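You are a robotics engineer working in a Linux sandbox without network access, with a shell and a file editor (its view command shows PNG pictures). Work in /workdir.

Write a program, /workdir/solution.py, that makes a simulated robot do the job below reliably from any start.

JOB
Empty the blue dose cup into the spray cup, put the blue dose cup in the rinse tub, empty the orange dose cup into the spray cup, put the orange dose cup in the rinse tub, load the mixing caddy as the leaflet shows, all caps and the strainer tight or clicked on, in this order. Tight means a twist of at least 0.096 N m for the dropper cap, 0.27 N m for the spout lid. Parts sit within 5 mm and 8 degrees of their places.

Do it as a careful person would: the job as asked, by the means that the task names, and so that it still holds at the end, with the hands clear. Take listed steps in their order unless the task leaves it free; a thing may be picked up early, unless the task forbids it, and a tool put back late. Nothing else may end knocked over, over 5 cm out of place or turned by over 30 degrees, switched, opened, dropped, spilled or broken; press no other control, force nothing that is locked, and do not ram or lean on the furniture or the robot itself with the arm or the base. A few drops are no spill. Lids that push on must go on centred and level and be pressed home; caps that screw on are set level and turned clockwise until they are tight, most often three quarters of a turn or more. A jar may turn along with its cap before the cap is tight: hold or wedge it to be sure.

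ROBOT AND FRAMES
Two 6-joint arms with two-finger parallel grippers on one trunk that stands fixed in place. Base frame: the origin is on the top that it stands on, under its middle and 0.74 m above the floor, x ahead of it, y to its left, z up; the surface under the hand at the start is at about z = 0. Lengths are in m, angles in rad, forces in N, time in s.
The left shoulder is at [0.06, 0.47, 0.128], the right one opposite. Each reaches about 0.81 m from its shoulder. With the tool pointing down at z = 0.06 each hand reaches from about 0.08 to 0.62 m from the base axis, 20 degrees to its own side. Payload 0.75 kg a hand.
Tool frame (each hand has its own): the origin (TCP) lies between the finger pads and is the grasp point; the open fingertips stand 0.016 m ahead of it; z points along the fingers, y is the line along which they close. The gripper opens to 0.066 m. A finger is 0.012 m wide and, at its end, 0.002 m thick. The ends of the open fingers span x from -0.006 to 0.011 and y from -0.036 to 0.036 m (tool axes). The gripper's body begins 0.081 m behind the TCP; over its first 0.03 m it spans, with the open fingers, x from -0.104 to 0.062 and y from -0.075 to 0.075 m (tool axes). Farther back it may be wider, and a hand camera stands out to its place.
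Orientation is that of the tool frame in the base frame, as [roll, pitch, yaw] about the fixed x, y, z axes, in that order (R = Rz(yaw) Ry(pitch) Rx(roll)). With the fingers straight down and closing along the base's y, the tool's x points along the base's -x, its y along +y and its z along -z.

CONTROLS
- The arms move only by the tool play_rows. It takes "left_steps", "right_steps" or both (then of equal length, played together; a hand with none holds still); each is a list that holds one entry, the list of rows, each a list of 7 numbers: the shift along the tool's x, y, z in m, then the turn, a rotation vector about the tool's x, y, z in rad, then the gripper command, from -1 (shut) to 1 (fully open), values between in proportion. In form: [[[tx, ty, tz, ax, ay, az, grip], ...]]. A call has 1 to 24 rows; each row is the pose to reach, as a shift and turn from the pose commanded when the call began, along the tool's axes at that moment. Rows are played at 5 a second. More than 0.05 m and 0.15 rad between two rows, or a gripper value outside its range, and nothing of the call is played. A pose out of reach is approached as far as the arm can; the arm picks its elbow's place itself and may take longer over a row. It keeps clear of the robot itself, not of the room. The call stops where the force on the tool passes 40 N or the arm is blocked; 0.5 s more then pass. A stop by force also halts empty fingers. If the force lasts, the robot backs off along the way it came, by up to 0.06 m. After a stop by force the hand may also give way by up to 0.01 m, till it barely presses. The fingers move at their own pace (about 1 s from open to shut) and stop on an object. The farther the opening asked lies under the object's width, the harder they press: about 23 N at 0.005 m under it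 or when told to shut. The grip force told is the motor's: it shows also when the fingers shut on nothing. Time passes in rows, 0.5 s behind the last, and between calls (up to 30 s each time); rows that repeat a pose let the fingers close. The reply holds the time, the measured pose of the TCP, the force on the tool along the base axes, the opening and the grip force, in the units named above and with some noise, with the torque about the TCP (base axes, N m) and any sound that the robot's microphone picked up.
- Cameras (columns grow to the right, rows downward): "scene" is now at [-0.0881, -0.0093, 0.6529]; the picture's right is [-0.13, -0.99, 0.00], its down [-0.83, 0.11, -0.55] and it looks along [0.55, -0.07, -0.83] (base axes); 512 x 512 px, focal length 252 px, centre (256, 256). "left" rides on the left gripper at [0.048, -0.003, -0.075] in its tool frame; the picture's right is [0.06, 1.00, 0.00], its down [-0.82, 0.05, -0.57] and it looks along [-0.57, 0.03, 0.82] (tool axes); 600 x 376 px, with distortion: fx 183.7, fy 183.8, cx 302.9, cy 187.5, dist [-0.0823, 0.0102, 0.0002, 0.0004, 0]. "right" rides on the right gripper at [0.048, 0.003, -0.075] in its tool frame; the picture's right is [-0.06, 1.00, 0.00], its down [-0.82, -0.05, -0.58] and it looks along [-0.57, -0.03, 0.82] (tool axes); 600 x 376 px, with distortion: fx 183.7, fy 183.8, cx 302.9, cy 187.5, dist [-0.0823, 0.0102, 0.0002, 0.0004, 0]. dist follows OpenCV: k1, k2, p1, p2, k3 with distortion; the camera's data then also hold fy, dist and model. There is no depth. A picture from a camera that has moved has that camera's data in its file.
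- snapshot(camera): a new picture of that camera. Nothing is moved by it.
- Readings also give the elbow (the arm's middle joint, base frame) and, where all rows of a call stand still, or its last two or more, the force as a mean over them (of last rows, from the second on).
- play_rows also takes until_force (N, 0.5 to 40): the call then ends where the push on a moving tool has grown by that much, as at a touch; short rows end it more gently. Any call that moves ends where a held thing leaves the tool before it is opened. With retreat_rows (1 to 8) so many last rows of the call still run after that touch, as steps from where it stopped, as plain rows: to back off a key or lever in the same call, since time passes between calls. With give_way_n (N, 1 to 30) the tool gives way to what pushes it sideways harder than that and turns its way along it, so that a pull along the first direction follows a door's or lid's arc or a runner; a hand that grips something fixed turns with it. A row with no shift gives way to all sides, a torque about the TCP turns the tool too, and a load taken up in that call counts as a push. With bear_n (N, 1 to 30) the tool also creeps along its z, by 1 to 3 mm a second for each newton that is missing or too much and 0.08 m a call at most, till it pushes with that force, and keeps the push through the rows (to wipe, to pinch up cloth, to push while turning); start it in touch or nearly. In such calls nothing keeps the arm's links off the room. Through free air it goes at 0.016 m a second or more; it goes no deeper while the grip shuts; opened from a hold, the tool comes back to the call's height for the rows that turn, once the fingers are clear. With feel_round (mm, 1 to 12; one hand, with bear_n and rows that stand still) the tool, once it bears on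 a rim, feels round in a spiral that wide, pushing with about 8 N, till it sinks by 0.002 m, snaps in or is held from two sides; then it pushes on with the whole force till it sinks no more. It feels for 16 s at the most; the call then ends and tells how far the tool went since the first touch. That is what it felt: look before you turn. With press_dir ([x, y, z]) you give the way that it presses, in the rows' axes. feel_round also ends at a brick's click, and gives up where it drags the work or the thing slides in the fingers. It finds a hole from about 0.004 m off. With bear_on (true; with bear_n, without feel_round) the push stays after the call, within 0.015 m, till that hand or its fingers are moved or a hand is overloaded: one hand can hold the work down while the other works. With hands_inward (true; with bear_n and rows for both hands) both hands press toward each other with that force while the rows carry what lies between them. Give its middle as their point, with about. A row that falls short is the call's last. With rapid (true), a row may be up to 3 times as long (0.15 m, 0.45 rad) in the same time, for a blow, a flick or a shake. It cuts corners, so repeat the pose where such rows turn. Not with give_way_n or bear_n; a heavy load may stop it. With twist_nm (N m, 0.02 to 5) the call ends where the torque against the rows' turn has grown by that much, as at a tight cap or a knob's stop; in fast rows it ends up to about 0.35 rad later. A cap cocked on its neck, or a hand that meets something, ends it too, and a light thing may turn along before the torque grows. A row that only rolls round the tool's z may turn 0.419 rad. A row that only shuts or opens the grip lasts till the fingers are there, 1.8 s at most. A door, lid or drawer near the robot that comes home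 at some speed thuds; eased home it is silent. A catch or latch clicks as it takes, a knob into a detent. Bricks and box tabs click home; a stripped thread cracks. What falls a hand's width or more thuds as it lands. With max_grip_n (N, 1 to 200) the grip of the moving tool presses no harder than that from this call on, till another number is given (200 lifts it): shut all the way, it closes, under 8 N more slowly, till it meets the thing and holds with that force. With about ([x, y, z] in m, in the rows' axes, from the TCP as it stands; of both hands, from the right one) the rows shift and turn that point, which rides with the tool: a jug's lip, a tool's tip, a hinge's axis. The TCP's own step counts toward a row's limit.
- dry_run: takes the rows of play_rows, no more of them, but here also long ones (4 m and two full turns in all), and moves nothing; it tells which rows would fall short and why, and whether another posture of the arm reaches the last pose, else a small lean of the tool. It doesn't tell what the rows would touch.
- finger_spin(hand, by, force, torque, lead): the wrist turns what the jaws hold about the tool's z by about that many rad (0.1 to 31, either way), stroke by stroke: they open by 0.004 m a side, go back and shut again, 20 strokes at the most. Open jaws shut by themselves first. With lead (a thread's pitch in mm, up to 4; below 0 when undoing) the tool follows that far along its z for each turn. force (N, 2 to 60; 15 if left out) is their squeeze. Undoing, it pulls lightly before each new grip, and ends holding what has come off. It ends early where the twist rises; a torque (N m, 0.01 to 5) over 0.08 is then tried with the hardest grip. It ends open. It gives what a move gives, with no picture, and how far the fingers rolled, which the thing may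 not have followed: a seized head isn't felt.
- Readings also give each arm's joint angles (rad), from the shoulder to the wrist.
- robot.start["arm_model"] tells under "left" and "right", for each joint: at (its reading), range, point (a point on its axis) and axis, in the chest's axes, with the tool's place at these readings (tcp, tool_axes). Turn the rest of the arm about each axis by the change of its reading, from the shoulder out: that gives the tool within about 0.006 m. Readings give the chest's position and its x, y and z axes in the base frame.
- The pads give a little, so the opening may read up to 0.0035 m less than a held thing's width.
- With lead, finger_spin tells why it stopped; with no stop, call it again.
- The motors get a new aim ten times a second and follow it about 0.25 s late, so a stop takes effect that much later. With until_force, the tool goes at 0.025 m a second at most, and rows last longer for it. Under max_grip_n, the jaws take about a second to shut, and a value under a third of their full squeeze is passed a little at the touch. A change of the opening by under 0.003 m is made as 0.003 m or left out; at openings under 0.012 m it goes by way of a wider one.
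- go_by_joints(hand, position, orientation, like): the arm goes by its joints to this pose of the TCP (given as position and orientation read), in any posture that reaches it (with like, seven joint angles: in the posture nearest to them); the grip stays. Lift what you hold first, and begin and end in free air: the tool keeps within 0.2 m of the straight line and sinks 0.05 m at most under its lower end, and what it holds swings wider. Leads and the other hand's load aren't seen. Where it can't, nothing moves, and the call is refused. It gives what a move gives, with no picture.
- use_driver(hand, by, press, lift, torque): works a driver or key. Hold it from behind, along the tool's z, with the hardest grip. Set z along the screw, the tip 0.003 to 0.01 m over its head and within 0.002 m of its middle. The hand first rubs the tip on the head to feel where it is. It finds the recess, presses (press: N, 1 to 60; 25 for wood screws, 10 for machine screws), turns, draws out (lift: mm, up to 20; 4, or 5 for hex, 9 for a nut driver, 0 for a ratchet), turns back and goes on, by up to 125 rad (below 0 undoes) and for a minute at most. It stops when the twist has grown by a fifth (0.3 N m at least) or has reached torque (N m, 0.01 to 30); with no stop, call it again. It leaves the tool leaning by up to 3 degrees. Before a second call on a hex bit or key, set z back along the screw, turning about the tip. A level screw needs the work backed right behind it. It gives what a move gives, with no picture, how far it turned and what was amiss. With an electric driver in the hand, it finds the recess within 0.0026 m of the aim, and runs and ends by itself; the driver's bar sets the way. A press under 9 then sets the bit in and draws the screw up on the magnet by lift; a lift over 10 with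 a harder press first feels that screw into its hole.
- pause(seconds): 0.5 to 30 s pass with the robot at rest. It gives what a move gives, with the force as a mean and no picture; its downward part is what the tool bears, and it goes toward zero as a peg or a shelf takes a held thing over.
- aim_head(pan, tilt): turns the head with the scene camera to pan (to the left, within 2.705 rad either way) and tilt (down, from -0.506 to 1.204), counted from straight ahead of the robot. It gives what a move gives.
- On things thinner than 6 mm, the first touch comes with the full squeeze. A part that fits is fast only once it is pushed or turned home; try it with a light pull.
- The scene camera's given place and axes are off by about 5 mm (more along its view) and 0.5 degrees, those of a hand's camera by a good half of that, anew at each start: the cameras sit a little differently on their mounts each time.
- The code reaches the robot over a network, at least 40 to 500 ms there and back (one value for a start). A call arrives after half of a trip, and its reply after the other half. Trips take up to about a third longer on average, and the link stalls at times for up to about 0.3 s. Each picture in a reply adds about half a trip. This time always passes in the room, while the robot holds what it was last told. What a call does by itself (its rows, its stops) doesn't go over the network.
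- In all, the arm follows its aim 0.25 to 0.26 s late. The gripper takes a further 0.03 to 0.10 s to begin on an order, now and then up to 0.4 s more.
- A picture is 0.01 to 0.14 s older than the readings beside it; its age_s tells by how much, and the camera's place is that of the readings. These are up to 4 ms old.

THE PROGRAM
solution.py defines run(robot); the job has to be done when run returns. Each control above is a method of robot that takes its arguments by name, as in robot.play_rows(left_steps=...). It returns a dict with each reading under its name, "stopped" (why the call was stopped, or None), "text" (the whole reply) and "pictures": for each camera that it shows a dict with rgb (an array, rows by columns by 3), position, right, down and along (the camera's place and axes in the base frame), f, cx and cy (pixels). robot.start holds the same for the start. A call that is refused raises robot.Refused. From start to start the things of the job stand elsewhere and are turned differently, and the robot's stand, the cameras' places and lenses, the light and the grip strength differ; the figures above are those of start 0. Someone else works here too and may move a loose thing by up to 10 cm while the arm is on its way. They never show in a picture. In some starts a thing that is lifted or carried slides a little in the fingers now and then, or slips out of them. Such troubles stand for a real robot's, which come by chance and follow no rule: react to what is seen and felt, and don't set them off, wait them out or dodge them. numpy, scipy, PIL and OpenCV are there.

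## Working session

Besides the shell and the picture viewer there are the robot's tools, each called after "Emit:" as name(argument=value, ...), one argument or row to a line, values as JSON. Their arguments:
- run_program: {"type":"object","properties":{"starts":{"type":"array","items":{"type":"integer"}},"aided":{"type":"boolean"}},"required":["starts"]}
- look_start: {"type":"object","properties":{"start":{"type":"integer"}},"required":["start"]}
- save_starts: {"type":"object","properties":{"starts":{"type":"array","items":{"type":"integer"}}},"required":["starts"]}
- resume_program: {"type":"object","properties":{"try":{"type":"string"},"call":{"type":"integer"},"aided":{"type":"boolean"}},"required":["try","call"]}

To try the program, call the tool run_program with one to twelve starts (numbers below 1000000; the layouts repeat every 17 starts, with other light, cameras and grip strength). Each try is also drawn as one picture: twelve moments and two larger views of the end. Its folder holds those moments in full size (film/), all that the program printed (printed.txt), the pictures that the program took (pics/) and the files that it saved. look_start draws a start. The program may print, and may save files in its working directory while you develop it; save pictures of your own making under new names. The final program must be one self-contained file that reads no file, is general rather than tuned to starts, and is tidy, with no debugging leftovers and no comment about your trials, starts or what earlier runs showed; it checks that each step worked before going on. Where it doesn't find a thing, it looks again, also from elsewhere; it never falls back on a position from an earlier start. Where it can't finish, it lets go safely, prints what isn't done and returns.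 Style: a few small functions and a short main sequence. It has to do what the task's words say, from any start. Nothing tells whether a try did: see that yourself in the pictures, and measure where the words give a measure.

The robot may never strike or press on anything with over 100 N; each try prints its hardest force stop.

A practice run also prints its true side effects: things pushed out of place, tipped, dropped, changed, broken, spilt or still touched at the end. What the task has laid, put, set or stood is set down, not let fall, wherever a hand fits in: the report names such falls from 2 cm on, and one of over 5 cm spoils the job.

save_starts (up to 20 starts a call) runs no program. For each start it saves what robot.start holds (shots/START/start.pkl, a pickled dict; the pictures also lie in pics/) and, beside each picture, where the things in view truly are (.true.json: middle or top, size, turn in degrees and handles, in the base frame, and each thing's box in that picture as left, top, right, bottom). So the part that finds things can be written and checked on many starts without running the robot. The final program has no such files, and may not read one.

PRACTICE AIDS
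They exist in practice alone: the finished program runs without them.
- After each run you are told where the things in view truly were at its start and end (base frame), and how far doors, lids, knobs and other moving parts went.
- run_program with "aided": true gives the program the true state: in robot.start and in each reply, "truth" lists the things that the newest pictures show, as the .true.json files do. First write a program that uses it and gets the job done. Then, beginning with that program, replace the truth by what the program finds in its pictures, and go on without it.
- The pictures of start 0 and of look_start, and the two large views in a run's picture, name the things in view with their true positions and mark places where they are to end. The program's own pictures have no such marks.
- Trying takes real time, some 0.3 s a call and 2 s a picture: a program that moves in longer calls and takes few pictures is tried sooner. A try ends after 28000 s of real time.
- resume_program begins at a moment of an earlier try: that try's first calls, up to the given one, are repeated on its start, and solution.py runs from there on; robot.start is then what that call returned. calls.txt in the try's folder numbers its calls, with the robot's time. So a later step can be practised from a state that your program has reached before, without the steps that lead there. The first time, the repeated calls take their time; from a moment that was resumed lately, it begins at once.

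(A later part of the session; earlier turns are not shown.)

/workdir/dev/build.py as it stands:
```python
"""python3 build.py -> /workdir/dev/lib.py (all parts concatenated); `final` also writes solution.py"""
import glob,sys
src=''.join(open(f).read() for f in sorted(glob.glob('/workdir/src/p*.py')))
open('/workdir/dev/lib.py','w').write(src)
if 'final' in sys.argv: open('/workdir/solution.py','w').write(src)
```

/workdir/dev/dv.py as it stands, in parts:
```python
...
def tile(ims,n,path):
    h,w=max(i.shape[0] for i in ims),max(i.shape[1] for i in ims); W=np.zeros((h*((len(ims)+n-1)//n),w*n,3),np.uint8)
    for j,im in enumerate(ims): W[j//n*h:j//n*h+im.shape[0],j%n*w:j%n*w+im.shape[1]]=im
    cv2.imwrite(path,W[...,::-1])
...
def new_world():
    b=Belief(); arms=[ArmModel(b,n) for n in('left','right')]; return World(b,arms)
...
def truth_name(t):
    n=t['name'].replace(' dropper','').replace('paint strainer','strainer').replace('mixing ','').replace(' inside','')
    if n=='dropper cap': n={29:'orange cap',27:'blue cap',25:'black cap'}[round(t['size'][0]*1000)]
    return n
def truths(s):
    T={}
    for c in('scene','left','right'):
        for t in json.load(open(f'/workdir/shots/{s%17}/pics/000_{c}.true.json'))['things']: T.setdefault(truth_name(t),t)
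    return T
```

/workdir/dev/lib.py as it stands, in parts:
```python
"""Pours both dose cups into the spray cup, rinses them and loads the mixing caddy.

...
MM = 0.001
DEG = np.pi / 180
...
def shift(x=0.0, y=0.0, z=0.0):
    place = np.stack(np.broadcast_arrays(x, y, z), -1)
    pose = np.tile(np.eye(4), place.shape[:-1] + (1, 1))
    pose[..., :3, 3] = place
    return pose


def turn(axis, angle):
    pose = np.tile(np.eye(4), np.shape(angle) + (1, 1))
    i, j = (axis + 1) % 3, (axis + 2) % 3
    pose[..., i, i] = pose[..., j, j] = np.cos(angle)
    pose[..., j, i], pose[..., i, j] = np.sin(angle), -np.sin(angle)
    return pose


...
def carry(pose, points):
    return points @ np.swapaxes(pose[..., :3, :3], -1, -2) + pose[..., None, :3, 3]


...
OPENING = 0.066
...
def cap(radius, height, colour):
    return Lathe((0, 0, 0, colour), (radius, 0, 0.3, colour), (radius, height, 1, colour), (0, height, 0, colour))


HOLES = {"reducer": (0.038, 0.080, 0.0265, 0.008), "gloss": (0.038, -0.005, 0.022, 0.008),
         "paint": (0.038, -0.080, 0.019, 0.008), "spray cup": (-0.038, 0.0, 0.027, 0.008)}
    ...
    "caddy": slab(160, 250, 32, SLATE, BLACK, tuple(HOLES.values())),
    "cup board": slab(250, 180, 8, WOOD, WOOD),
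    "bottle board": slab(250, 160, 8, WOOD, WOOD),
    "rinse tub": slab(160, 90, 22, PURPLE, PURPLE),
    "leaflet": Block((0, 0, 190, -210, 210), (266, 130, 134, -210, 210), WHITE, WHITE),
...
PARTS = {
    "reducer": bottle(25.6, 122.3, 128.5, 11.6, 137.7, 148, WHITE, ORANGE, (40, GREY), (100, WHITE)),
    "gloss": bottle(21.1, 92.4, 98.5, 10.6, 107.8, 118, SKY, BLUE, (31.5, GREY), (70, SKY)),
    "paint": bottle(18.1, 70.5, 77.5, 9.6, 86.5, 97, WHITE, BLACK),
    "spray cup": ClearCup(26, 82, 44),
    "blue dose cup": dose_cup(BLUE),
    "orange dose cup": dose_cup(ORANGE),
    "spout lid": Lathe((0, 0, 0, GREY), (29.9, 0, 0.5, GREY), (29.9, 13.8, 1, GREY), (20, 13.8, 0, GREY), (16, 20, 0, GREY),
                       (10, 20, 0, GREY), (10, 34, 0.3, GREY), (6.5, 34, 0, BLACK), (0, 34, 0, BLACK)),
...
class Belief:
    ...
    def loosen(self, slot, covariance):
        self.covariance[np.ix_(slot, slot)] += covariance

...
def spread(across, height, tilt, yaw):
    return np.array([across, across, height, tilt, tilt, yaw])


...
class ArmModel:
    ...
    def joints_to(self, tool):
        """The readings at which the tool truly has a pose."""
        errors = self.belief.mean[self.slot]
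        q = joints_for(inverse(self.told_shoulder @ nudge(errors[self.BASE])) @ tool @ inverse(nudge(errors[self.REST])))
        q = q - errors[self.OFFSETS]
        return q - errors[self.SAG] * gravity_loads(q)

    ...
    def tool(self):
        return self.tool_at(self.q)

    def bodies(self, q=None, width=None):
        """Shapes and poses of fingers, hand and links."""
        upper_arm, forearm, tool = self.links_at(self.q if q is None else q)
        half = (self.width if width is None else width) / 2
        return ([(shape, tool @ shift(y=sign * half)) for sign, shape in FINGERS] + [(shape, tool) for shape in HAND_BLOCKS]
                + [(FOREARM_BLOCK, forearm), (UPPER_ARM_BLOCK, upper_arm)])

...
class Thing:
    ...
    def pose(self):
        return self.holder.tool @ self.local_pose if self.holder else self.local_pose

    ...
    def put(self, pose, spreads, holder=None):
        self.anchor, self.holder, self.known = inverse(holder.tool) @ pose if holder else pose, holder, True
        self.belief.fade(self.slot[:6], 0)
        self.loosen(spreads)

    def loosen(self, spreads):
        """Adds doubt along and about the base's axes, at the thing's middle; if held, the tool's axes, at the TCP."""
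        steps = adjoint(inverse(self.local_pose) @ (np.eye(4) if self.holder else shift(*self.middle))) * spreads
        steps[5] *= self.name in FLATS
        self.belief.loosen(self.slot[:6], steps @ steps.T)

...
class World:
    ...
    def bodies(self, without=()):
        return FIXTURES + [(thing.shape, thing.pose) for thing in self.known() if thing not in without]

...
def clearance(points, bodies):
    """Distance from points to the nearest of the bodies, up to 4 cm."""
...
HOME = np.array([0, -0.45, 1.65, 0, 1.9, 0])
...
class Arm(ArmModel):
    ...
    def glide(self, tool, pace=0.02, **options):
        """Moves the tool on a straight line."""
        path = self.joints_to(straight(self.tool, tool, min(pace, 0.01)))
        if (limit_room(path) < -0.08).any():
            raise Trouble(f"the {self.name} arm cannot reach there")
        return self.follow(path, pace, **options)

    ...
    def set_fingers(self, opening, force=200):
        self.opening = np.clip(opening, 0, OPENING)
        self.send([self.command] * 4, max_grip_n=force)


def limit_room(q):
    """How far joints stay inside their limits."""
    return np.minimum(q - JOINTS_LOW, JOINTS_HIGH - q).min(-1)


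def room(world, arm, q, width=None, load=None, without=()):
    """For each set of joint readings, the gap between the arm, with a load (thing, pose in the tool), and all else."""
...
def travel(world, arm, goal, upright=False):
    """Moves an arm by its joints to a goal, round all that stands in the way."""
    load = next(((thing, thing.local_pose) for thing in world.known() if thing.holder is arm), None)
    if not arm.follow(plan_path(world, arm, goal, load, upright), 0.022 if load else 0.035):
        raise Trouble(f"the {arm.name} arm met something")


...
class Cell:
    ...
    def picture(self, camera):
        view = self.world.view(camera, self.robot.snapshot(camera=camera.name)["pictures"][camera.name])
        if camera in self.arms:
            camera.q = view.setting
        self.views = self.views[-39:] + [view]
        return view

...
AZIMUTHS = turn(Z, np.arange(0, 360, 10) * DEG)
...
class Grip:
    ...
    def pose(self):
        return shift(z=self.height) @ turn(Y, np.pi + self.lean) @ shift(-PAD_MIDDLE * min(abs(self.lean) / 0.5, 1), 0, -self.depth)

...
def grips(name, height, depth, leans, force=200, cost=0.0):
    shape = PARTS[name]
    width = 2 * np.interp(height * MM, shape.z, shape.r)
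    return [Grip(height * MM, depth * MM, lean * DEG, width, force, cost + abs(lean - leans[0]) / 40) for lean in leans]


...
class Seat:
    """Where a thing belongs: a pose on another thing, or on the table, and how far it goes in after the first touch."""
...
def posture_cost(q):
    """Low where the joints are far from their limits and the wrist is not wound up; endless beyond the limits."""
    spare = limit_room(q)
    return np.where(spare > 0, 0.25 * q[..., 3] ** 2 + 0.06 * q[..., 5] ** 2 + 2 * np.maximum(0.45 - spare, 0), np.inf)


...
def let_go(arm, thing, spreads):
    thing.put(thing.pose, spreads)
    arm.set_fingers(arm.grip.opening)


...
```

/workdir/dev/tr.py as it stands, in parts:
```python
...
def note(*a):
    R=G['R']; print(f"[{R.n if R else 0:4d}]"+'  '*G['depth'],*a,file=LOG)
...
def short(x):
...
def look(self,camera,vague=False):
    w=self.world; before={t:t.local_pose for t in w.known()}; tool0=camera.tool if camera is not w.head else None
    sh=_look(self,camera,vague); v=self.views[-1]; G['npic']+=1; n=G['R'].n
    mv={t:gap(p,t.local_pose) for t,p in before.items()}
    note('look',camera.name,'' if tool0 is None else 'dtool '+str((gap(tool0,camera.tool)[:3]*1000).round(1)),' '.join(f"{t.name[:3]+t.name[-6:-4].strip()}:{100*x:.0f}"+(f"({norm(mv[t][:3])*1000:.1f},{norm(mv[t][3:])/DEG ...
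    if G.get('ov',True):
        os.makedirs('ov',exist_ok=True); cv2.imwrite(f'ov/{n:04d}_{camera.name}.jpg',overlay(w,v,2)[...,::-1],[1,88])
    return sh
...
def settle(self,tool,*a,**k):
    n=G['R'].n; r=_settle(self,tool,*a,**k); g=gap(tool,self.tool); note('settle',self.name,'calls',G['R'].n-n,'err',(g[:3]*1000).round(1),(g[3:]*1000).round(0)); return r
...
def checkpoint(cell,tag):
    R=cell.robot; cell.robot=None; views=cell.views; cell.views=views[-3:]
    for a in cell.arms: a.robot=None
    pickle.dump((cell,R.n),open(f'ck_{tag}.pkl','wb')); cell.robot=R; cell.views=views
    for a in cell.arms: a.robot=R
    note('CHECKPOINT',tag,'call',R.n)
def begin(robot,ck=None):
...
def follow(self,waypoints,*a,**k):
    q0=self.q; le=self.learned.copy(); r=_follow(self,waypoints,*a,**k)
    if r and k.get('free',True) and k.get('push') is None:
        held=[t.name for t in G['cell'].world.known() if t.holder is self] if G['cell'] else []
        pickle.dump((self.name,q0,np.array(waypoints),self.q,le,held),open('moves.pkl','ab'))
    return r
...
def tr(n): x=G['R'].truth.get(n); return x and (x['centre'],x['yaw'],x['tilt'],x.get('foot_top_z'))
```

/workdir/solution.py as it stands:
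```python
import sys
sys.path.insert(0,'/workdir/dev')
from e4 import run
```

View /workdir/runs/009_start0/ov/0119_left.jpg

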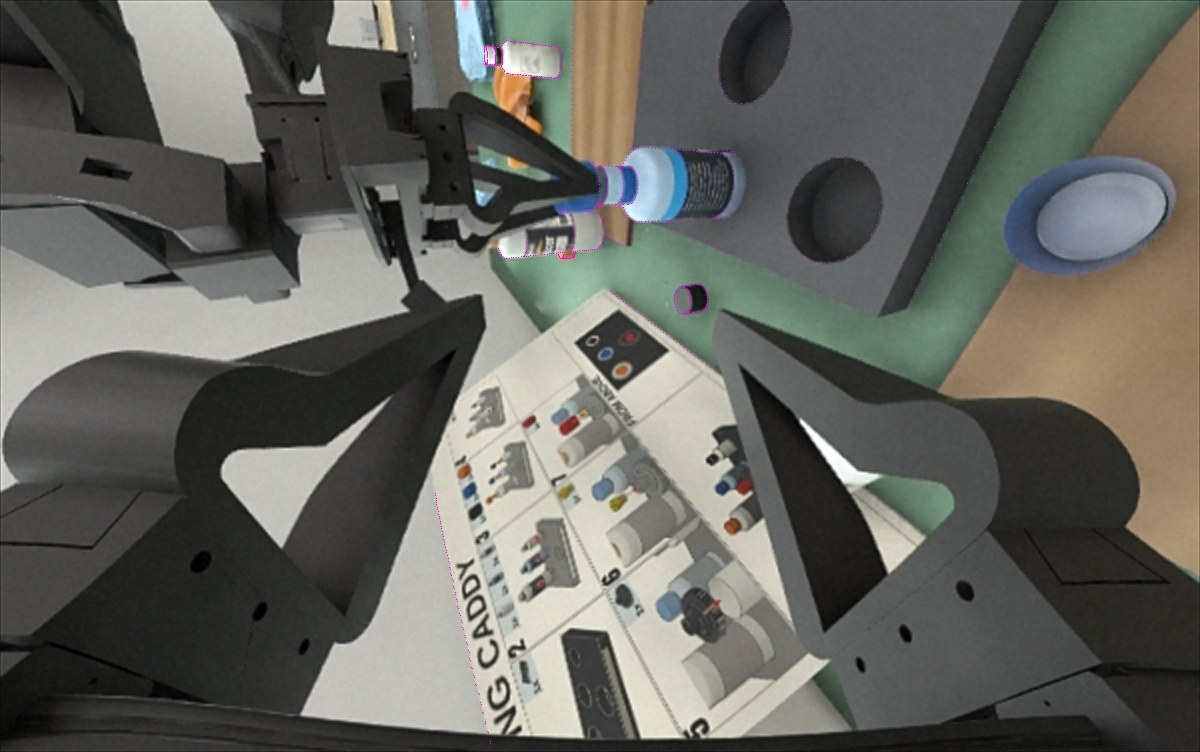

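```bash
cd /workdir/dev; cat > lay.py <<'EOF'
# ideal worlds from the true start files
from dv import *
def ideal(s):
    T=truths(s); w=new_world(); w.unseen_height=0
    for a in w.arms: a.q=HOME.copy()
    c=T['caddy']; cp=shift(*c['centre'][:2])@turn(Z,np.radians(c['yaw']+90)); z6=np.zeros(6)
    w['caddy'].put(cp,z6); w['leaflet'].put(cp@shift(.19),z6)
    for n,dy in(('cup board',.25),('bottle board',-.24)):
        w[n].put(shift(*T[n]['centre'][:2])@turn(Z,np.radians(T[n]['yaw']+90)) if n in T else cp@shift(0,dy),z6)
    if 'rinse tub' in T: w['rinse tub'].put(shift(*T['rinse tub']['top'][:2])@turn(Z,np.radians(T['rinse tub']['yaw']+90)),z6)
    for n in PARTS:
        if n in T:
            t=T[n]; w[n].put(shift(*t['centre'])@turn(Z,np.radians(t['yaw']))@turn(Y,np.radians(t['tilt']))@shift(*-PARTS[n].middle),z6)
    return w
def hole(w,n):
    x,y,r,f=HOLES[n]; return Seat(w['caddy'],shift(x,y,f),.032-f)
EOF
cat > c1.py <<'EOF'
from lay import *
CAPS={'reducer':'orange cap','gloss':'blue cap','paint':'black cap','spray cup':'spout lid'}
BODY={'reducer':(45,118),'gloss':(40,88),'paint':(36,67),'spray cup':(36,62)}
def windows(ok):
    best=(0,0)
    if ok.all(): return 36,0
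    d=np.r_[ok,ok]; run=0
    for i,o in enumerate(d):
        run=run+1 if o else 0
        if run>best[0]: best=(run,i-run+1)
    return best
def search(w,n,margin=.004):
    b,c=w[n],w[CAPS[n]]; out=[]
    for sc,ho in (w.arms,w.arms[::-1]):
        H=[]
        for h in np.arange(BODY[n][0],BODY[n][1]+1,10):
            for g in grips(n,h,8,(50,60,70,80,90,-50,-60,-70,-80,-90)):
                tools=b.pose@AZIMUTHS@g.pose; q=ho.joints_to(np.array([tools,tools@shift(z=-.04)])); ok=(limit_room(q)>0).all(0)
                if ok.any():
                    gp=room(w,ho,q[:,ok],g.opening,without=[b,c]).min(0)
                    H+=[(posture_cost(qq),qq,g,az) for qq,x,az in zip(q[0,ok],gp,np.arange(36)[ok]) if x>.002]
        S=[]
        for g in (grips('spout lid',8,12,(0,10,20,-10,-20)) if n=='spray cup' else grips(c.name,12,8,(0,10,20,30,-10,-20,-30))):
            q=sc.joints_to(c.pose@AZIMUTHS@g.pose); ok=limit_room(q)>0
            if ok.any():
                ok[ok]=room(w,sc,q[ok],min(g.width+.01,.066),without=[b,c])>.002
            if windows(ok)[0]>=4: S.append((g,q,ok,np.concatenate([carry(p,s.skin) for s,p in sc.bodies(q,min(g.width+.01,.066))[:-1]],-2)))
        rng=np.random.default_rng(0); res=[]
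        for i in rng.permutation(len(H))[:40] if S else []:
            cost,qh,gh,az=H[i]; B=ho.bodies(qh,gh.width)[:-1]
            for g,q,ok,P in S:
                o=ok.copy(); o[ok]=clearance(P[ok],B).min(-1)>margin
                res.append((windows(o)[0]-1,round(g.lean/DEG),round(gh.lean/DEG),round(gh.height*1000),round(float(cost),1)))
        res.sort(key=lambda r:-min(r[0],18)+abs(r[1])/10+r[4])
        out.append(f"{sc.name[0]}:{len(H)}h {res[0] if res else None}")
    return out
for s in range(17)[int(sys.argv[1])::2]:
    w=ideal(s); t0=time.time(); z6=np.zeros(6)
    for n in('blue dose cup','orange dose cup'): w[n].known=False
    for n in('reducer','gloss','paint'): w[n].put(hole(w,n).pose,z6)
    print(s,w['caddy'].pose[:2,3])
    for n in CAPS:
        w[n].put(hole(w,n).pose,z6); w[CAPS[n]].put(w[n].pose@shift(z=w[n].shape.height-(.011 if n!='spray cup' else .009)),z6)
        print('   ',n[:5],*search(w,n),round(time.time()-t0),flush=True)
EOF
export OMP_NUM_THREADS=1; (timeout 560 python3 c1.py 0 > /tmp/o0 2>&1 & timeout 560 python3 c1.py 1 > /tmp/o1 2>&1; wait); paste /tmp/o0 /tmp/o1 | column -t -s$'\t'
```

```text
bash: column: command not found
```

```bash
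cat /tmp/o0 /tmp/o1 | cut -c1-100
```

```text
0 [ 0.336 -0.1  ]
    reduc l:313h (10, -20, -90, 105, 1.7) r:607h (33, 0, 70, 105, 0.7) 3
    gloss l:91h (3, -30, 60, 80, 0.5) r:24h (14, 20, -80, 80, 1.3) 5
    paint l:220h None r:0h None 6
    spray l:126h (-1, 20, 50, 46, 0.2) r:65h (8, 0, -80, 46, 1.3) 7
2 [0.329 0.049]
    reduc l:118h (32, 0, 60, 65, 1.0) r:783h None 3
    gloss l:84h (13, -10, -80, 80, 1.2) r:69h (4, 30, -80, 80, 1.1) 5
    paint l:214h (14, -20, -80, 56, 1.0) r:46h (4, -10, 50, 36, 0.5) 7
    spray l:88h (8, 0, -80, 46, 1.5) r:118h (8, 0, -80, 46, 1.0) 9
4 [ 0.316 -0.1  ]
    reduc l:303h (10, -20, -90, 95, 1.4) r:734h (33, 0, 80, 115, 0.9) 4
    gloss l:87h (1, -30, 50, 70, 0.6) r:32h (14, 20, -80, 80, 1.2) 6
    paint l:216h None r:1h (6, 20, -70, 66, 1.2) 7
    spray l:123h (0, -10, 50, 36, 0.2) r:70h (2, 0, 50, 36, 0.4) 9
6 [ 0.336 -0.05 ]
    reduc l:216h (33, 0, 70, 105, 0.9) r:621h (13, -30, 60, 55, 0.4) 3
    gloss l:87h (4, -20, 50, 80, 0.4) r:50h (12, 10, -80, 80, 1.2) 5
    paint l:217h None r:11h (10, 30, -60, 46, 1.1) 6
    spray l:126h (2, 0, 50, 36, 0.4) r:86h (8, 0, -80, 46, 1.2) 8
8 [ 0.286 -0.1  ]
    reduc l:229h (12, -30, 60, 115, 0.4) r:667h (32, 0, 60, 55, 0.9) 4
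    gloss l:82h (3, -20, 50, 80, 0.4) r:16h (12, 20, -70, 70, 1.2) 6
    paint l:225h None r:1h (6, 20, -70, 66, 1.3) 7
    spray l:115h (-1, 10, 50, 46, 0.2) r:50h (8, 0, -80, 46, 1.5) 9
10 [ 0.297 -0.037]
    reduc l:237h (32, 0, 70, 105, 0.7) r:586h (14, -30, 70, 85, 0.5) 4
    gloss l:91h (8, -20, 60, 80, 0.6) r:54h (12, 10, -80, 80, 1.1) 8
    paint l:224h (7, -30, 60, 56, 0.4) r:12h (10, 30, -60, 46, 1.0) 10
    spray l:108h (8, 0, -80, 46, 1.1) r:73h (8, 0, -80, 46, 1.3) 13
12 [ 0.349 -0.106]
    reduc l:323h (9, -20, -90, 105, 1.8) r:730h (17, -10, -70, 55, 0.9) 3
    gloss l:89h None r:12h (14, 20, -80, 80, 1.4) 4
    paint l:225h None r:0h None 5
    spray l:128h (-1, -20, 50, 56, 0.2) r:73h (8, 0, -80, 46, 1.4) 7
14 [ 0.336 -0.1  ]
    reduc l:308h (10, -20, -90, 95, 1.3) r:622h (33, 0, -80, 95, 1.0) 3
    gloss l:91h (3, -30, 60, 80, 0.5) r:24h (14, 20, -80, 80, 1.3) 5
    paint l:220h None r:0h None 6
    spray l:131h (-1, 20, 50, 36, 0.2) r:70h (8, 0, -80, 46, 1.7) 7
16 [ 0.326 -0.108]
    reduc l:330h (12, -30, 60, 115, 0.4) r:678h (33, 0, 60, 65, 0.5) 3
    gloss l:92h None r:14h (14, 20, -80, 80, 1.3) 5
    paint l:224h None r:0h None 6
    spray l:126h (-1, 20, 50, 46, 0.2) r:68h (2, 0, 50, 36, 0.4) 7
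1 [ 0.288 -0.061]
    reduc l:279h (33, 0, 60, 65, 0.4) r:737h (15, -10, 60, 55, 0.4) 3
    gloss l:96h (8, -20, 60, 80, 0.6) r:50h (14, 20, -80, 80, 1.1) 6
    paint l:219h (5, -30, 50, 46, 0.3) r:12h (10, 30, -60, 46, 1.1) 7
    spray l:105h (8, 0, -80, 46, 1.5) r:64h (2, 0, 50, 36, 0.4) 9
3 [ 0.293 -0.058]
    reduc l:270h (32, 0, 60, 65, 0.4) r:792h (16, -20, 70, 95, 0.5) 3
    gloss l:92h (8, -20, 60, 80, 0.6) r:50h (14, 20, -80, 80, 1.2) 5
    paint l:225h (5, -30, 50, 46, 0.3) r:11h (10, 30, -60, 46, 1.2) 7
    spray l:111h (8, 0, -80, 46, 1.2) r:64h (8, 0, -80, 46, 1.8) 9
5 [0.336 0.   ]
    reduc l:140h (21, 0, -80, 105, 1.1) r:784h (8, -30, 60, 75, 0.3) 3
    gloss l:52h (8, -20, 60, 80, 0.5) r:33h (5, 0, 60, 80, 0.7) 5
    paint l:213h (10, -30, 60, 56, 0.4) r:23h (8, -20, -60, 46, 0.8) 7
    spray l:98h (2, 0, 50, 36, 0.4) r:96h (8, 0, -80, 46, 1.2) 9
7 [0.336 0.   ]
    reduc l:180h (33, 0, 70, 105, 0.9) r:801h (8, -30, 60, 115, 0.3) 3
    gloss l:84h (6, -20, 50, 70, 0.5) r:65h (8, 0, -80, 80, 1.0) 5
    paint l:216h (10, -30, -70, 56, 0.7) r:26h (8, -20, -60, 46, 0.8) 7
    spray l:95h (8, 0, -80, 46, 1.8) r:83h (8, 0, -80, 46, 1.3) 9
9 [ 0.326 -0.002]
    reduc l:210h (33, 0, 70, 105, 0.8) r:486h (8, -30, 50, 105, 0.3) 3
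    gloss l:84h (6, -20, 50, 70, 0.5) r:65h (8, 0, -80, 80, 1.0) 5
    paint l:219h (10, -30, -70, 46, 0.7) r:24h (8, -20, -60, 46, 0.8) 7
    spray l:104h (8, 0, -80, 46, 2.6) r:96h (8, 0, -80, 46, 1.3) 9
11 [ 0.34  -0.008]
    reduc l:205h (33, 0, 70, 105, 0.8) r:805h (8, -30, 60, 85, 0.4) 3
    gloss l:84h (6, -20, 50, 70, 0.5) r:65h (8, 0, -80, 80, 1.0) 5
    paint l:219h (8, -30, -70, 46, 0.7) r:24h (8, -20, -60, 46, 0.8) 7
    spray l:93h (8, 0, -80, 46, 1.9) r:79h (8, 0, -80, 46, 1.0) 9
13 [ 0.333 -0.054]
    reduc l:270h (33, 0, 70, 105, 0.5) r:772h (13, -30, 70, 115, 0.5) 3
    gloss l:87h (4, -20, 50, 80, 0.4) r:50h (12, 10, -80, 80, 1.2) 6
    paint l:218h None r:6h (10, 30, -60, 46, 1.2) 7
    spray l:109h (2, -10, -80, 46, 1.8) r:61h (2, 0, 50, 36, 0.4) 9
15 [0.336 0.   ]
    reduc l:180h (33, 0, 70, 105, 0.9) r:490h (7, -30, -60, 115, 0.5) 4
    gloss l:84h (6, -20, 50, 70, 0.5) r:65h (8, 0, -80, 80, 1.0) 6
    paint l:216h (10, -30, -70, 56, 0.7) r:26h (8, -20, -60, 46, 0.8) 8
    spray l:98h (2, 0, 50, 36, 0.4) r:96h (8, 0, -80, 46, 1.2) 11
```

```bash
cd /workdir; cat > src/p8_closing.py <<'EOF'


# ---------------------------------------------------------------- screwing and clicking

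def side_grips(name, heights):
    return [grip for height in heights for grip in grips(name, height, 8, (60, 50, 70, 80, -60, -70, -80, -90))]


def twist_grips(name, height, depth):
    return grips(name, height, depth, (0, 10, -10, 20, -20, 30, -30)) + grips(name, height + 1, 10, (45, -45, 55, -55), cost=1)


SIDE_GRIPS = {"reducer": side_grips("reducer", (55, 80, 105)), "gloss": side_grips("gloss", (45, 62, 80)),
              "paint": side_grips("paint", (38, 48, 60)), "spray cup": side_grips("spray cup", (38, 47, 56))}
TWIST_GRIPS = {**{name: twist_grips(name, 12, 8) for name in ("orange cap", "blue cap", "black cap")},
               "spout lid": twist_grips("spout lid", 7, 9)}


@dataclass
class Hold:
    """An arm with a grip at one or more azimuths of a thing, in the order of a clockwise turn."""
    arm: Arm
    grip: Grip
    poses: np.ndarray


def longest_run(fine):
    """The longest row of fine azimuths, clockwise."""
    runs = np.split(np.arange(2 * len(fine)), np.nonzero(~np.tile(fine, 2))[0])
    return max((run[fine[run % len(fine)]] for run in runs), key=len)[::-1] % len(fine)


def twist_choices(world, arm, jar, cap):
    """For each grip on a cap: joint readings at all azimuths, which of them are possible, and the arm's surface there."""
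    for grip in TWIST_GRIPS[cap.name]:
        opening, q = min(grip.width + 10 * MM, OPENING), arm.joints_to(cap.pose @ AZIMUTHS @ grip.pose)
        fine = limit_room(q) > 0
        if fine.sum() > 2:
            fine[fine] = room(world, arm, q[fine], opening, without=[jar, cap]) > 1.5 * MM
            yield grip, fine, np.concatenate([carry(pose, shape.skin) for shape, pose in arm.bodies(q, opening)[:-1]], -2)


def side_holds(world, arm, jar, cap):
    """The least awkward ways to hold a jar by its side, a few for each grip."""
    for grip in SIDE_GRIPS[jar.name]:
        tools = jar.pose @ AZIMUTHS @ grip.pose
        q = arm.joints_to(np.array([tools, tools @ shift(z=-0.04)]))
        fine = np.nonzero((limit_room(q) > 0).all(0))[0]
        if len(fine):
            fine = fine[room(world, arm, q[:, fine], grip.opening, without=[jar, cap]).min(0) > 1.5 * MM]
        for azimuth in fine[np.argsort(posture_cost(q[0, fine]))][:5:2]:
            yield Hold(arm, grip, AZIMUTHS[azimuth] @ grip.pose), q[0, azimuth]


def plan_twist(world, jar, cap):
    """One arm's hold on a jar and the other's on its cap that leave room for long strokes."""
    best = (-np.inf, None, None)
    for twister, holder in (world.arms, world.arms[::-1]):
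        choices = list(twist_choices(world, twister, jar, cap))
        for hold, q in side_holds(world, holder, jar, cap):
            bodies = holder.bodies(q, hold.grip.width)[:-1]
            for grip, fine, skin in choices:
                costs = grip.cost + posture_cost(q) / 2
                if 2 * np.log(np.clip(len(longest_run(fine)), 1, 16)) - costs <= best[0]:
                    continue
                gaps = np.zeros(len(fine))
                gaps[fine] = clearance(skin[fine], bodies).min(-1)
                for margin, bonus in ((25 * MM, 0), (15 * MM, -0.7), (7 * MM, -2)):
                    run = longest_run(gaps > margin)[:16]
                    score = 2 * np.log(len(run)) - costs + bonus if len(run) > 2 else -np.inf
                    if score > best[0]:
                        best = score, hold, Hold(twister, grip, AZIMUTHS[run] @ grip.pose)
    return best
EOF
cd dev; python3 build.py; cat > c2.py <<'EOF'
from lay import *
CAPS={'reducer':'orange cap','gloss':'blue cap','paint':'black cap','spray cup':'spout lid'}
for s in range(17)[int(sys.argv[1])::2]:
    w=ideal(s); t0=time.time(); z6=np.zeros(6); out=[]
    for n in('blue dose cup','orange dose cup'): w[n].known=False
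    for n in('reducer','gloss','paint'): w[n].put(hole(w,n).pose,z6)
    for n in ('paint','gloss','reducer','spray cup'):
        w[n].put(hole(w,n).pose,z6); w[CAPS[n]].put(w[n].pose@shift(z=w[n].shape.height-(.012 if n!='spray cup' else .009)),z6)
        sc,h,t=plan_twist(w,w[n],w[CAPS[n]])
        if h is None: out.append('NONE'); continue
        q=t.arm.joints_to(w[CAPS[n]].pose@t.poses); P=np.concatenate([carry(p,sh.skin) for sh,p in t.arm.bodies(q,t.grip.width+.01)[:-1]],-2)
        gp=clearance(P,h.arm.bodies(h.arm.joints_to(w[n].pose@h.poses),h.grip.width)[:-1]).min()
        out.append(f'{t.arm.name[0]} {len(t.poses)*10-10:3d}° l{t.grip.lean/DEG:3.0f} h{h.grip.lean/DEG:3.0f}/{h.grip.height*1000:3.0f} g{gp*1000:2.0f}')
    print(f'{s:2d}',w['caddy'].pose[:2,3].round(2),' | '.join(out),round(time.time()-t0),flush=True)
EOF
export OMP_NUM_THREADS=1; (timeout 560 python3 c2.py 0 > /tmp/o0 2>&1 & timeout 560 python3 c2.py 1 > /tmp/o1 2>&1; wait); cat /tmp/o0 /tmp/o1
```

```text
 0 [ 0.34 -0.1 ] l  20° l-45 h-70/ 38 g26 | r  80° l 20 h-70/ 62 g16 | r 140° l  0 h 80/105 g15 | r  40° l-10 h-80/ 47 g 8 10
 2 [0.33 0.05] l 100° l-30 h-70/ 38 g18 | l  50° l 20 h-70/ 62 g16 | l 150° l  0 h-80/ 80 g15 | l  40° l-10 h-80/ 47 g 8 9
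 4 [ 0.32 -0.1 ] l  20° l 55 h-60/ 38 g15 | r  80° l 20 h-70/ 62 g16 | r 150° l  0 h-90/ 80 g36 | r  40° l-10 h-80/ 47 g 8 9
 6 [ 0.34 -0.05] r 100° l 30 h-60/ 48 g 7 | r  50° l-20 h-70/ 62 g16 | l 150° l  0 h-80/ 80 g15 | r  40° l-10 h-80/ 47 g 8 9
 8 [ 0.29 -0.1 ] l  40° l-45 h-70/ 38 g19 | r 100° l 30 h-70/ 62 g16 | r 150° l  0 h-90/ 80 g36 | r  30° l-10 h-80/ 47 g 8 9
10 [ 0.3  -0.04] l  70° l-30 h-70/ 38 g18 | r  60° l 20 h-70/ 62 g16 | l 150° l  0 h-80/ 80 g15 | l  40° l-10 h-80/ 47 g 8 8
12 [ 0.35 -0.11] NONE | r  80° l 20 h-70/ 62 g16 | r 150° l-10 h-90/ 80 g40 | r  40° l-10 h-80/ 47 g 8 6
14 [ 0.34 -0.1 ] l  20° l-45 h-60/ 38 g17 | r  80° l 20 h-70/ 62 g16 | r 150° l  0 h-90/ 80 g36 | r  40° l-10 h-80/ 47 g 8 7
16 [ 0.33 -0.11] l  20° l-45 h-60/ 38 g17 | r  80° l 20 h-70/ 62 g16 | r 150° l  0 h-90/ 80 g36 | r  40° l-10 h-80/ 47 g 8 7
 1 [ 0.29 -0.06] l  50° l-30 h-70/ 48 g15 | r  80° l 20 h-70/ 62 g16 | r 150° l-10 h-90/ 80 g40 | l  30° l-10 h-80/ 47 g 8 12
 3 [ 0.29 -0.06] r 100° l 30 h-60/ 48 g 7 | r  80° l 20 h-70/ 62 g16 | r 140° l-10 h-90/ 80 g40 | l  30° l-10 h-80/ 47 g 8 12
 5 [0.34 0.  ] l 100° l-30 h-70/ 38 g18 | l  30° l 30 h-70/ 62 g16 | r  80° l-30 h-80/ 80 g37 | l  40° l-10 h-80/ 47 g 8 9
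 7 [0.34 0.  ] l 100° l-30 h-70/ 38 g18 | r  40° l 45 h-70/ 62 g16 | l 150° l  0 h-80/ 80 g15 | l  40° l-10 h-80/ 47 g 8 8
 9 [ 0.33 -0.  ] l 100° l-30 h-70/ 38 g18 | r  40° l  0 h 60/ 62 g 9 | l 150° l  0 h-80/ 80 g15 | r  40° l-10 h-80/ 47 g 8 8
11 [ 0.34 -0.01] l  80° l-30 h-70/ 48 g15 | r  40° l  0 h 60/ 62 g 9 | l 150° l  0 h-80/ 80 g15 | r  40° l-10 h-80/ 47 g 8 7
13 [ 0.33 -0.05] r 100° l 30 h-60/ 48 g 7 | r  50° l 20 h-70/ 62 g16 | l 150° l  0 h-80/ 80 g15 | r  20° l 20 h-70/ 38 g 8 7
15 [0.34 0.  ] l 100° l-30 h-70/ 38 g18 | r  40° l 45 h-70/ 62 g16 | l 150° l  0 h-80/ 80 g15 | l  40° l-10 h-80/ 47 g 8 8
```

```bash
cd /workdir/dev; cat > e5.py <<'EOF'
from tr import *
@guarded
def run(robot):
    cell=begin(robot,'010_start0/ck_turned.pkl'); w=cell.world
    L,arm=cell.arms
    t=w['blue cap']; b=w['gloss']
    arm.follow([arm.q]); let_go(arm,t,spread(.002,.002,.02,0)); b.loosen(spread(.001,.0003,.02,0)); arm.glide(arm.tool@shift(z=-.05)); cell.look(L); cell.look(arm)
    sc,h,tw=plan_twist(w,b,t); note(h.arm.name,short(h.grip),tw.arm.name,short(tw.grip),len(tw.poses))
    ho=h.arm; ho.opening=h.grip.opening; arm.opening=tw.grip.width+.01
    travel(w,arm,HOME)
    travel(w,ho,ho.joints_to(b.pose@h.poses@shift(z=-.04))); cell.look(ho); ho.settle(b.pose@h.poses,.001); ho.set_fingers(0); cell.look(ho)
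    axis=t.pose
    travel(w,arm,arm.joints_to(axis@tw.poses[0]@shift(z=-.03))); cell.look(arm); axis=t.pose
    checkpoint(cell,'held')
    def st(tag):
        g=gap(axis@T,arm.tool)
        s=f"{tag} err{(g*1000).round(0)} T{arm.reply[arm.name+'_ft_torque'][2]} {ho.reply[ho.name+'_ft_torque'][2]} {(1000*(arm.command-arm.q)).round(0)}"
        cell.picture(w.head); note(s,tr('gloss')[:3],tr('blue cap')[:2],tr('caddy')[:2],'rel',(tr('gloss')[1]-tr('blue cap')[1])%360)
    for k in range(9):
        T=tw.poses[0]; arm.settle(axis@T,.001); arm.set_fingers(0); st('grip')
        for i in range(2,len(tw.poses),2):
            T=tw.poses[i]; arm.follow(arm.joints_to(axis@tw.poses[i-1:i+1]),.02,free=False); st('turn')
        arm.set_fingers(tw.grip.width+.01); arm.follow(arm.joints_to(axis@tw.poses[::-1]))
    checkpoint(cell,'end')
EOF
sed -i 's/from e[0-9]* import/from e5 import/' ../solution.py
```

```text
(no output)
```

Emit:
resume_program(
  try="010_start0",
  call=160,
  aided=true,
)

```text
start 0: the program ran to its end; ended at 850 s after 213 calls; force stops 0; side effects: mx gloss is still touched; picture: runs/012_start0/film.png
truly, at the start (base frame, m): blue dose cup middle [0.354, 0.075, 0.03], turned -21.0 degrees; spray cup middle [0.48, 0.043, 0.045], turned 119.0 degrees; rinse tub inside top [0.322, 0.349, 0.004], turned -71.0 degrees; orange dose cup middle [0.566, 0.284, 0.022], turned -128.0 degrees; mixing caddy middle [0.336, -0.1, 0.016], turned -90.0 degrees; reducer dropper middle [0.458, -0.338, 0.082], turned 135.0 degrees; gloss dropper middle [0.333, -0.378, 0.067], turned -90.0 degrees; paint dropper middle [0.266, -0.489, 0.049], turned -98.0 degrees; dropper cap middle [0.509, -0.433, 0.01], turned 20.0 degrees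; dropper cap middle [0.245, -0.295, 0.018], turned 90.0 degrees; dropper cap middle [0.475, -0.137, 0.01], turned -108.0 degrees; spout lid middle [0.194, 0.203, 0.022], turned -176.0 degrees; paint strainer middle [0.234, -0.04, 0.007], turned -22.0 degrees; dust cap middle [0.565, 0.18, 0.014], turned -24.0 degrees; cup board middle [0.336, 0.15, 0.004], turned -90.0 degrees; polishing cloth middle [0.338, -0.624, 0.017], its own corners [[0.346, -0.633, 0.001], [0.391, -0.539, 0.001], [0.364, -0.552, 0.034], [0.264, -0.756, 0.001]], 26% lying open
truly, at the end (base frame, m): blue dose cup middle [0.354, 0.075, 0.03], turned -21.0 degrees; spray cup middle [0.48, 0.043, 0.045], turned 119.0 degrees; orange dose cup middle [0.566, 0.284, 0.022], turned -128.0 degrees; mixing caddy middle [0.336, -0.101, 0.016], turned -90.0 degrees; reducer dropper middle [0.458, -0.338, 0.082], turned 135.0 degrees; gloss dropper middle [0.373, -0.108, 0.07], turned -173.0 degrees; paint dropper middle [0.266, -0.489, 0.049], turned -98.0 degrees; dropper cap middle [0.509, -0.433, 0.01], turned 20.0 degrees; dropper cap middle [0.374, -0.107, 0.126], turned -62.0 degrees; dropper cap middle [0.475, -0.137, 0.01], turned -108.0 degrees; spout lid middle [0.194, 0.203, 0.022], turned -176.0 degrees; dust cap middle [0.565, 0.18, 0.014], turned -24.0 degrees; bottle board middle [0.336, -0.34, 0.004], turned -90.0 degrees; mixing leaflet middle [0.626, -0.1, 0.133], turned -90.0 degrees; cup board middle [0.336, 0.15, 0.004], turned -90.0 degrees; polishing cloth middle [0.338, -0.624, 0.017], its own corners [[0.346, -0.633, 0.001], [0.391, -0.539, 0.001], [0.364, -0.552, 0.034], [0.264, -0.756, 0.001]], 26% lying open
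real 339 cpu 8 calls 373
```

```bash
cd /workdir/runs/012_start0; cat out.txt | grep -v "fingers\|settle" | cut -c1-230 | sed 's/  */ /g'
```

```text
[ 164] look left dtool [1. 0.5 0.1] glog:85(2.9,0.4) bluse:58 bluue:93(1.4,0.8)
[ 165] look right dtool [ 0.2 0.3 -0.5] 
[ 165] left grip(h62,l-70) right grip(h12,l20) 10
[ 169] look left dtool [ 1.2 -1.1 -1.6] cadc:49 leaea:3 botb:34
[ 177] look left dtool [ 0.5 -0.4 -1. ] cadc:49
[ 179] look right dtool [-1.2 -0. -0.3] spout:57
[ 179] CHECKPOINT held call 179
[ 190] grip err[ 68. -141. -147. -117. -217. 152.] T-0.03 -0.1 [ 327. 294. 121. 35. -199. 127.] ([0.372, -0.107, 0.068], -172.0, 0) ([0.372, -0.107, 0.124], -62.0) ([0.336, -0.1, 0.016], -90.0) rel 250.0
[ 192] turn err[ 23. -136. -165. -32. -205. -187.] T-0.01 -0.1 [ 287. 222. 256. 130. -312. 441.] ([0.372, -0.107, 0.068], -172.0, 0) ([0.372, -0.107, 0.124], -62.0) ([0.336, -0.1, 0.016], -90.0) rel 250.0
[ 194] turn err[ -19. -116. -181. 54. -190. -535.] T-0.05 -0.1 [ 258. 133. 423. 201. -464. 750.] ([0.372, -0.107, 0.068], -172.0, 0) ([0.372, -0.107, 0.124], -62.0) ([0.336, -0.1, 0.016], -90.0) rel 250.0
[ 196] turn err[ -51. -81. -196. 140. -177. -881.] T-0.01 -0.1 [ 237. 44. 588. 253. -631. 1051.] ([0.372, -0.107, 0.068], -172.0, 0) ([0.372, -0.107, 0.124], -62.0) ([0.336, -0.1, 0.016], -90.0) rel 250.0
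[ 199] turn err[ -75. -43. -175. 130. -149. -892.] T0.07 -0.1 [ 247. 102. 392. 224. -570. 1038.] ([0.372, -0.107, 0.068], -172.0, 0) ([0.373, -0.107, 0.124], -62.0) ([0.336, -0.1, 0.016], -90.0) rel 250.0
[ 216] grip err[ 74. -112. -144. 128. -255. -477.] T-0.03 -0.1 [ 193. 353. 23. 222. -128. 741.] ([0.372, -0.107, 0.069], -172.0, 0) ([0.373, -0.107, 0.125], -62.0) ([0.336, -0.1, 0.016], -90.0) rel 250.0
[ 218] turn err[ 44. -128. -193. 203. -318. -920.] T-0.07 -0.1 [ 196. 265. 313. 307. -314. 1196.] ([0.372, -0.107, 0.069], -172.0, 0) ([0.373, -0.107, 0.125], -62.0) ([0.336, -0.1, 0.016], -90.0) rel 250.0
[ 221] turn err[ 4. -111. -169. 147. -227. -845.] T0.03 -0.1 [ 179. 256. 201. 286. -353. 1035.] ([0.372, -0.107, 0.069], -172.0, 0) ([0.373, -0.107, 0.125], -62.0) ([0.336, -0.1, 0.016], -90.0) rel 250.0
[ 224] turn err[ -28. -93. -217. 164. -216. -1244.] T-0.05 -0.1 [ 213. 129. 545. 278. -623. 1394.] ([0.372, -0.107, 0.069], -172.0, 0) ([0.373, -0.107, 0.125], -62.0) ([0.336, -0.1, 0.016], -90.0) rel 250.0
[ 227] turn err[ -43. -76. -141. 80. -100. -700.] T0.04 -0.1 [ 190. 275. 51. 166. -397. 802.] ([0.372, -0.107, 0.069], -172.0, 0) ([0.373, -0.107, 0.125], -62.0) ([0.336, -0.101, 0.016], -90.0) rel 250.0
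[ 243] grip err[ 110. -100. -104. 334. -185. -653.] T-0.03 -0.1 [ 57. 567. -497. 392. 128. 855.] ([0.372, -0.107, 0.069], -172.0, 0) ([0.373, -0.107, 0.125], -62.0) ([0.336, -0.101, 0.016], -90.0) rel 250.0
[ 246] turn err[ 74. -117. -122. 257. -214. -678.] T0.05 -0.1 [ 79. 468. -297. 365. -38. 863.] ([0.372, -0.107, 0.069], -172.0, 0) ([0.373, -0.107, 0.125], -62.0) ([0.336, -0.101, 0.016], -90.0) rel 250.0
[ 249] turn err[ 35. -118. -137. 187. -200. -705.] T0.0 -0.1 [ 105. 379. -130. 313. -191. 845.] ([0.372, -0.107, 0.069], -172.0, 0) ([0.373, -0.107, 0.125], -62.0) ([0.336, -0.101, 0.016], -90.0) rel 250.0
[ 252] turn err[ -51. -154. -268. 410. -347. -1625.] T0.03 -0.1 [ 265. 304. 351. 519. -499. 1984.] ([0.372, -0.107, 0.069], -172.0, 0) ([0.373, -0.107, 0.125], -62.0) ([0.336, -0.101, 0.016], -90.0) rel 250.0
[ 256] turn err[ -27. -115. -95. 146. -133. -496.] T-0.01 -0.1 [ 92. 374. -270. 208. -214. 542.] ([0.372, -0.107, 0.069], -172.0, 0) ([0.373, -0.107, 0.125], -62.0) ([0.336, -0.101, 0.016], -90.0) rel 250.0
[ 267] grip err[ 109. -94. -45. 288. -63. -402.] T-0.05 -0.1 [ -2. 538. -661. 352. 157. 558.] ([0.373, -0.107, 0.07], -172.0, 0) ([0.373, -0.107, 0.126], -62.0) ([0.336, -0.101, 0.016], -90.0) rel 250.0
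[ 269] turn err[ 76. -115. -61. 255. -109. -414.] T-0.01 -0.1 [ 11. 468. -506. 334. 34. 563.] ([0.373, -0.107, 0.07], -172.0, 0) ([0.373, -0.107, 0.126], -62.0) ([0.336, -0.101, 0.016], -90.0) rel 250.0
[ 271] turn err[ 35. -124. -76. 213. -127. -428.] T0.05 -0.1 [ 36. 400. -367. 294. -80. 554.] ([0.373, -0.107, 0.07], -172.0, 0) ([0.373, -0.107, 0.126], -61.0) ([0.336, -0.101, 0.016], -90.0) rel 249.0
[ 273] turn err[ -6. -119. -89. 175. -134. -441.] T0.04 -0.1 [ 63. 351. -271. 252. -167. 542.] ([0.373, -0.107, 0.07], -172.0, 0) ([0.373, -0.107, 0.126], -61.0) ([0.336, -0.101, 0.016], -90.0) rel 249.0
[ 275] turn err[ -40. -100. -105. 126. -122. -455.] T-0.01 -0.1 [ 97. 332. -203. 195. -235. 543.] ([0.373, -0.107, 0.07], -172.0, 0) ([0.373, -0.107, 0.126], -61.0) ([0.336, -0.101, 0.016], -90.0) rel 249.0
[ 286] grip err[ 110. -91. -43. 288. -57. -405.] T0.06 -0.1 [ -9. 536. -666. 350. 157. 554.] ([0.373, -0.107, 0.07], -172.0, 0) ([0.373, -0.107, 0.126], -61.0) ([0.336, -0.101, 0.016], -90.0) rel 249.0
[ 288] turn err[ 75. -115. -62. 254. -107. -414.] T-0.01 -0.1 [ 10. 466. -500. 333. 29. 565.] ([0.373, -0.107, 0.07], -172.0, 0) ([0.373, -0.107, 0.126], -61.0) ([0.336, -0.101, 0.016], -90.0) rel 249.0
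[ 290] turn err[ 35. -125. -78. 214. -130. -426.] T0.06 -0.1 [ 34. 399. -359. 297. -86. 554.] ([0.373, -0.107, 0.07], -172.0, 0) ([0.373, -0.107, 0.126], -61.0) ([0.336, -0.101, 0.016], -90.0) rel 249.0
[ 292] turn err[ -7. -119. -93. 169. -135. -438.] T0.0 -0.1 [ 67. 349. -257. 251. -175. 545.] ([0.373, -0.107, 0.07], -172.0, 0) ([0.373, -0.107, 0.126], -61.0) ([0.336, -0.101, 0.016], -90.0) rel 249.0
[ 294] turn err[ -41. -97. -105. 126. -125. -453.] T0.05 -0.1 [ 94. 321. -188. 198. -239. 540.] ([0.373, -0.107, 0.07], -172.0, 0) ([0.373, -0.107, 0.126], -61.0) ([0.336, -0.101, 0.016], -90.0) rel 249.0
[ 305] grip err[ 110. -92. -41. 290. -57. -405.] T0.02 -0.1 [ -8. 541. -675. 351. 162. 553.] ([0.373, -0.107, 0.07], -172.0, 1) ([0.373, -0.107, 0.126], -61.0) ([0.336, -0.101, 0.016], -90.0) rel 249.0
[ 307] turn err[ 75. -116. -62. 253. -114. -416.] T0.04 -0.1 [ 12. 472. -508. 334. 38. 567.] ([0.373, -0.107, 0.07], -172.0, 1) ([0.373, -0.107, 0.126], -61.0) ([0.336, -0.101, 0.016], -90.0) rel 249.0
[ 309] turn err[ 37. -124. -78. 210. -126. -424.] T0.0 -0.1 [ 33. 400. -359. 291. -88. 548.] ([0.373, -0.107, 0.07], -172.0, 1) ([0.373, -0.107, 0.126], -61.0) ([0.336, -0.101, 0.016], -90.0) rel 249.0
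[ 311] turn err[ -4. -118. -92. 167. -135. -440.] T0.04 -0.1 [ 61. 354. -261. 249. -172. 539.] ([0.373, -0.107, 0.07], -172.0, 1) ([0.373, -0.107, 0.126], -61.0) ([0.336, -0.101, 0.016], -90.0) rel 249.0
[ 313] turn err[ -42. -96. -104. 128. -127. -448.] T0.09 -0.1 [ 96. 316. -185. 200. -239. 538.] ([0.373, -0.107, 0.07], -172.0, 1) ([0.373, -0.107, 0.126], -61.0) ([0.336, -0.101, 0.016], -90.0) rel 249.0
[ 324] grip err[ 110. -92. -44. 290. -62. -402.] T0.03 -0.1 [ -7. 538. -665. 352. 158. 553.] ([0.373, -0.107, 0.07], -172.0, 1) ([0.373, -0.107, 0.126], -61.0) ([0.336, -0.101, 0.016], -90.0) rel 249.0
[ 326] turn err[ 77. -115. -63. 251. -111. -416.] T-0.01 -0.1 [ 12. 471. -501. 331. 30. 565.] ([0.373, -0.107, 0.07], -172.0, 1) ([0.373, -0.107, 0.126], -61.0) ([0.336, -0.101, 0.016], -90.0) rel 249.0
[ 328] turn err[ 36. -125. -75. 214. -126. -428.] T-0.03 -0.1 [ 36. 403. -374. 295. -78. 554.] ([0.373, -0.107, 0.07], -172.0, 1) ([0.373, -0.107, 0.126], -61.0) ([0.336, -0.101, 0.016], -90.0) rel 249.0
[ 330] turn err[ -6. -119. -90. 171. -133. -440.] T0.06 -0.1 [ 65. 353. -267. 250. -170. 542.] ([0.373, -0.107, 0.07], -172.0, 1) ([0.373, -0.107, 0.126], -62.0) ([0.336, -0.101, 0.016], -90.0) rel 250.0
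[ 332] turn err[ -40. -99. -106. 124. -123. -455.] T0.02 -0.1 [ 97. 329. -196. 196. -237. 543.] ([0.373, -0.107, 0.07], -172.0, 1) ([0.373, -0.107, 0.126], -62.0) ([0.336, -0.101, 0.016], -90.0) rel 250.0
[ 343] grip err[ 110. -91. -44. 290. -62. -400.] T0.01 -0.1 [ -10. 539. -663. 352. 156. 549.] ([0.373, -0.107, 0.07], -172.0, 1) ([0.373, -0.107, 0.126], -62.0) ([0.336, -0.101, 0.016], -90.0) rel 250.0
[ 345] turn err[ 75. -115. -64. 250. -111. -416.] T0.0 -0.1 [ 12. 466. -491. 331. 26. 568.] ([0.373, -0.107, 0.07], -172.0, 1) ([0.373, -0.107, 0.126], -62.0) ([0.336, -0.101, 0.016], -90.0) rel 250.0
[ 347] turn err[ 35. -124. -78. 208. -133. -426.] T0.03 -0.1 [ 35. 400. -362. 295. -79. 553.] ([0.373, -0.107, 0.07], -172.0, 1) ([0.373, -0.107, 0.126], -62.0) ([0.336, -0.101, 0.016], -90.0) rel 250.0
[ 349] turn err[ -4. -119. -92. 163. -135. -440.] T0.03 -0.1 [ 62. 359. -268. 246. -168. 540.] ([0.373, -0.107, 0.07], -172.0, 1) ([0.373, -0.107, 0.126], -62.0) ([0.336, -0.101, 0.016], -90.0) rel 250.0
[ 351] turn err[ -41. -97. -106. 123. -128. -452.] T0.05 -0.1 [ 95. 324. -189. 201. -237. 539.] ([0.373, -0.107, 0.07], -172.0, 1) ([0.373, -0.107, 0.126], -62.0) ([0.336, -0.101, 0.016], -90.0) rel 250.0
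[ 362] grip err[ 110. -92. -44. 286. -63. -403.] T-0.01 -0.1 [ -8. 541. -666. 349. 159. 553.] ([0.373, -0.107, 0.07], -173.0, 1) ([0.374, -0.107, 0.126], -62.0) ([0.336, -0.101, 0.016], -90.0) rel 249.0
[ 364] turn err[ 76. -114. -62. 252. -109. -416.] T-0.01 -0.1 [ 7. 467. -499. 331. 30. 563.] ([0.373, -0.107, 0.07], -173.0, 1) ([0.374, -0.107, 0.126], -62.0) ([0.336, -0.101, 0.016], -90.0) rel 249.0
[ 366] turn err[ 34. -124. -76. 210. -130. -427.] T0.02 -0.1 [ 35. 399. -364. 294. -79. 555.] ([0.373, -0.107, 0.07], -173.0, 1) ([0.374, -0.107, 0.126], -62.0) ([0.336, -0.101, 0.016], -90.0) rel 249.0
[ 368] turn err[ -6. -118. -92. 168. -131. -436.] T0.0 -0.1 [ 65. 348. -255. 247. -176. 539.] ([0.373, -0.107, 0.07], -173.0, 1) ([0.374, -0.107, 0.126], -62.0) ([0.336, -0.101, 0.016], -90.0) rel 249.0
[ 370] turn err[ -43. -100. -103. 128. -126. -448.] T0.02 -0.1 [ 96. 328. -206. 200. -230. 540.] ([0.373, -0.107, 0.07], -173.0, 1) ([0.374, -0.107, 0.126], -62.0) ([0.336, -0.101, 0.016], -90.0) rel 249.0
[ 373] CHECKPOINT end call 373
```

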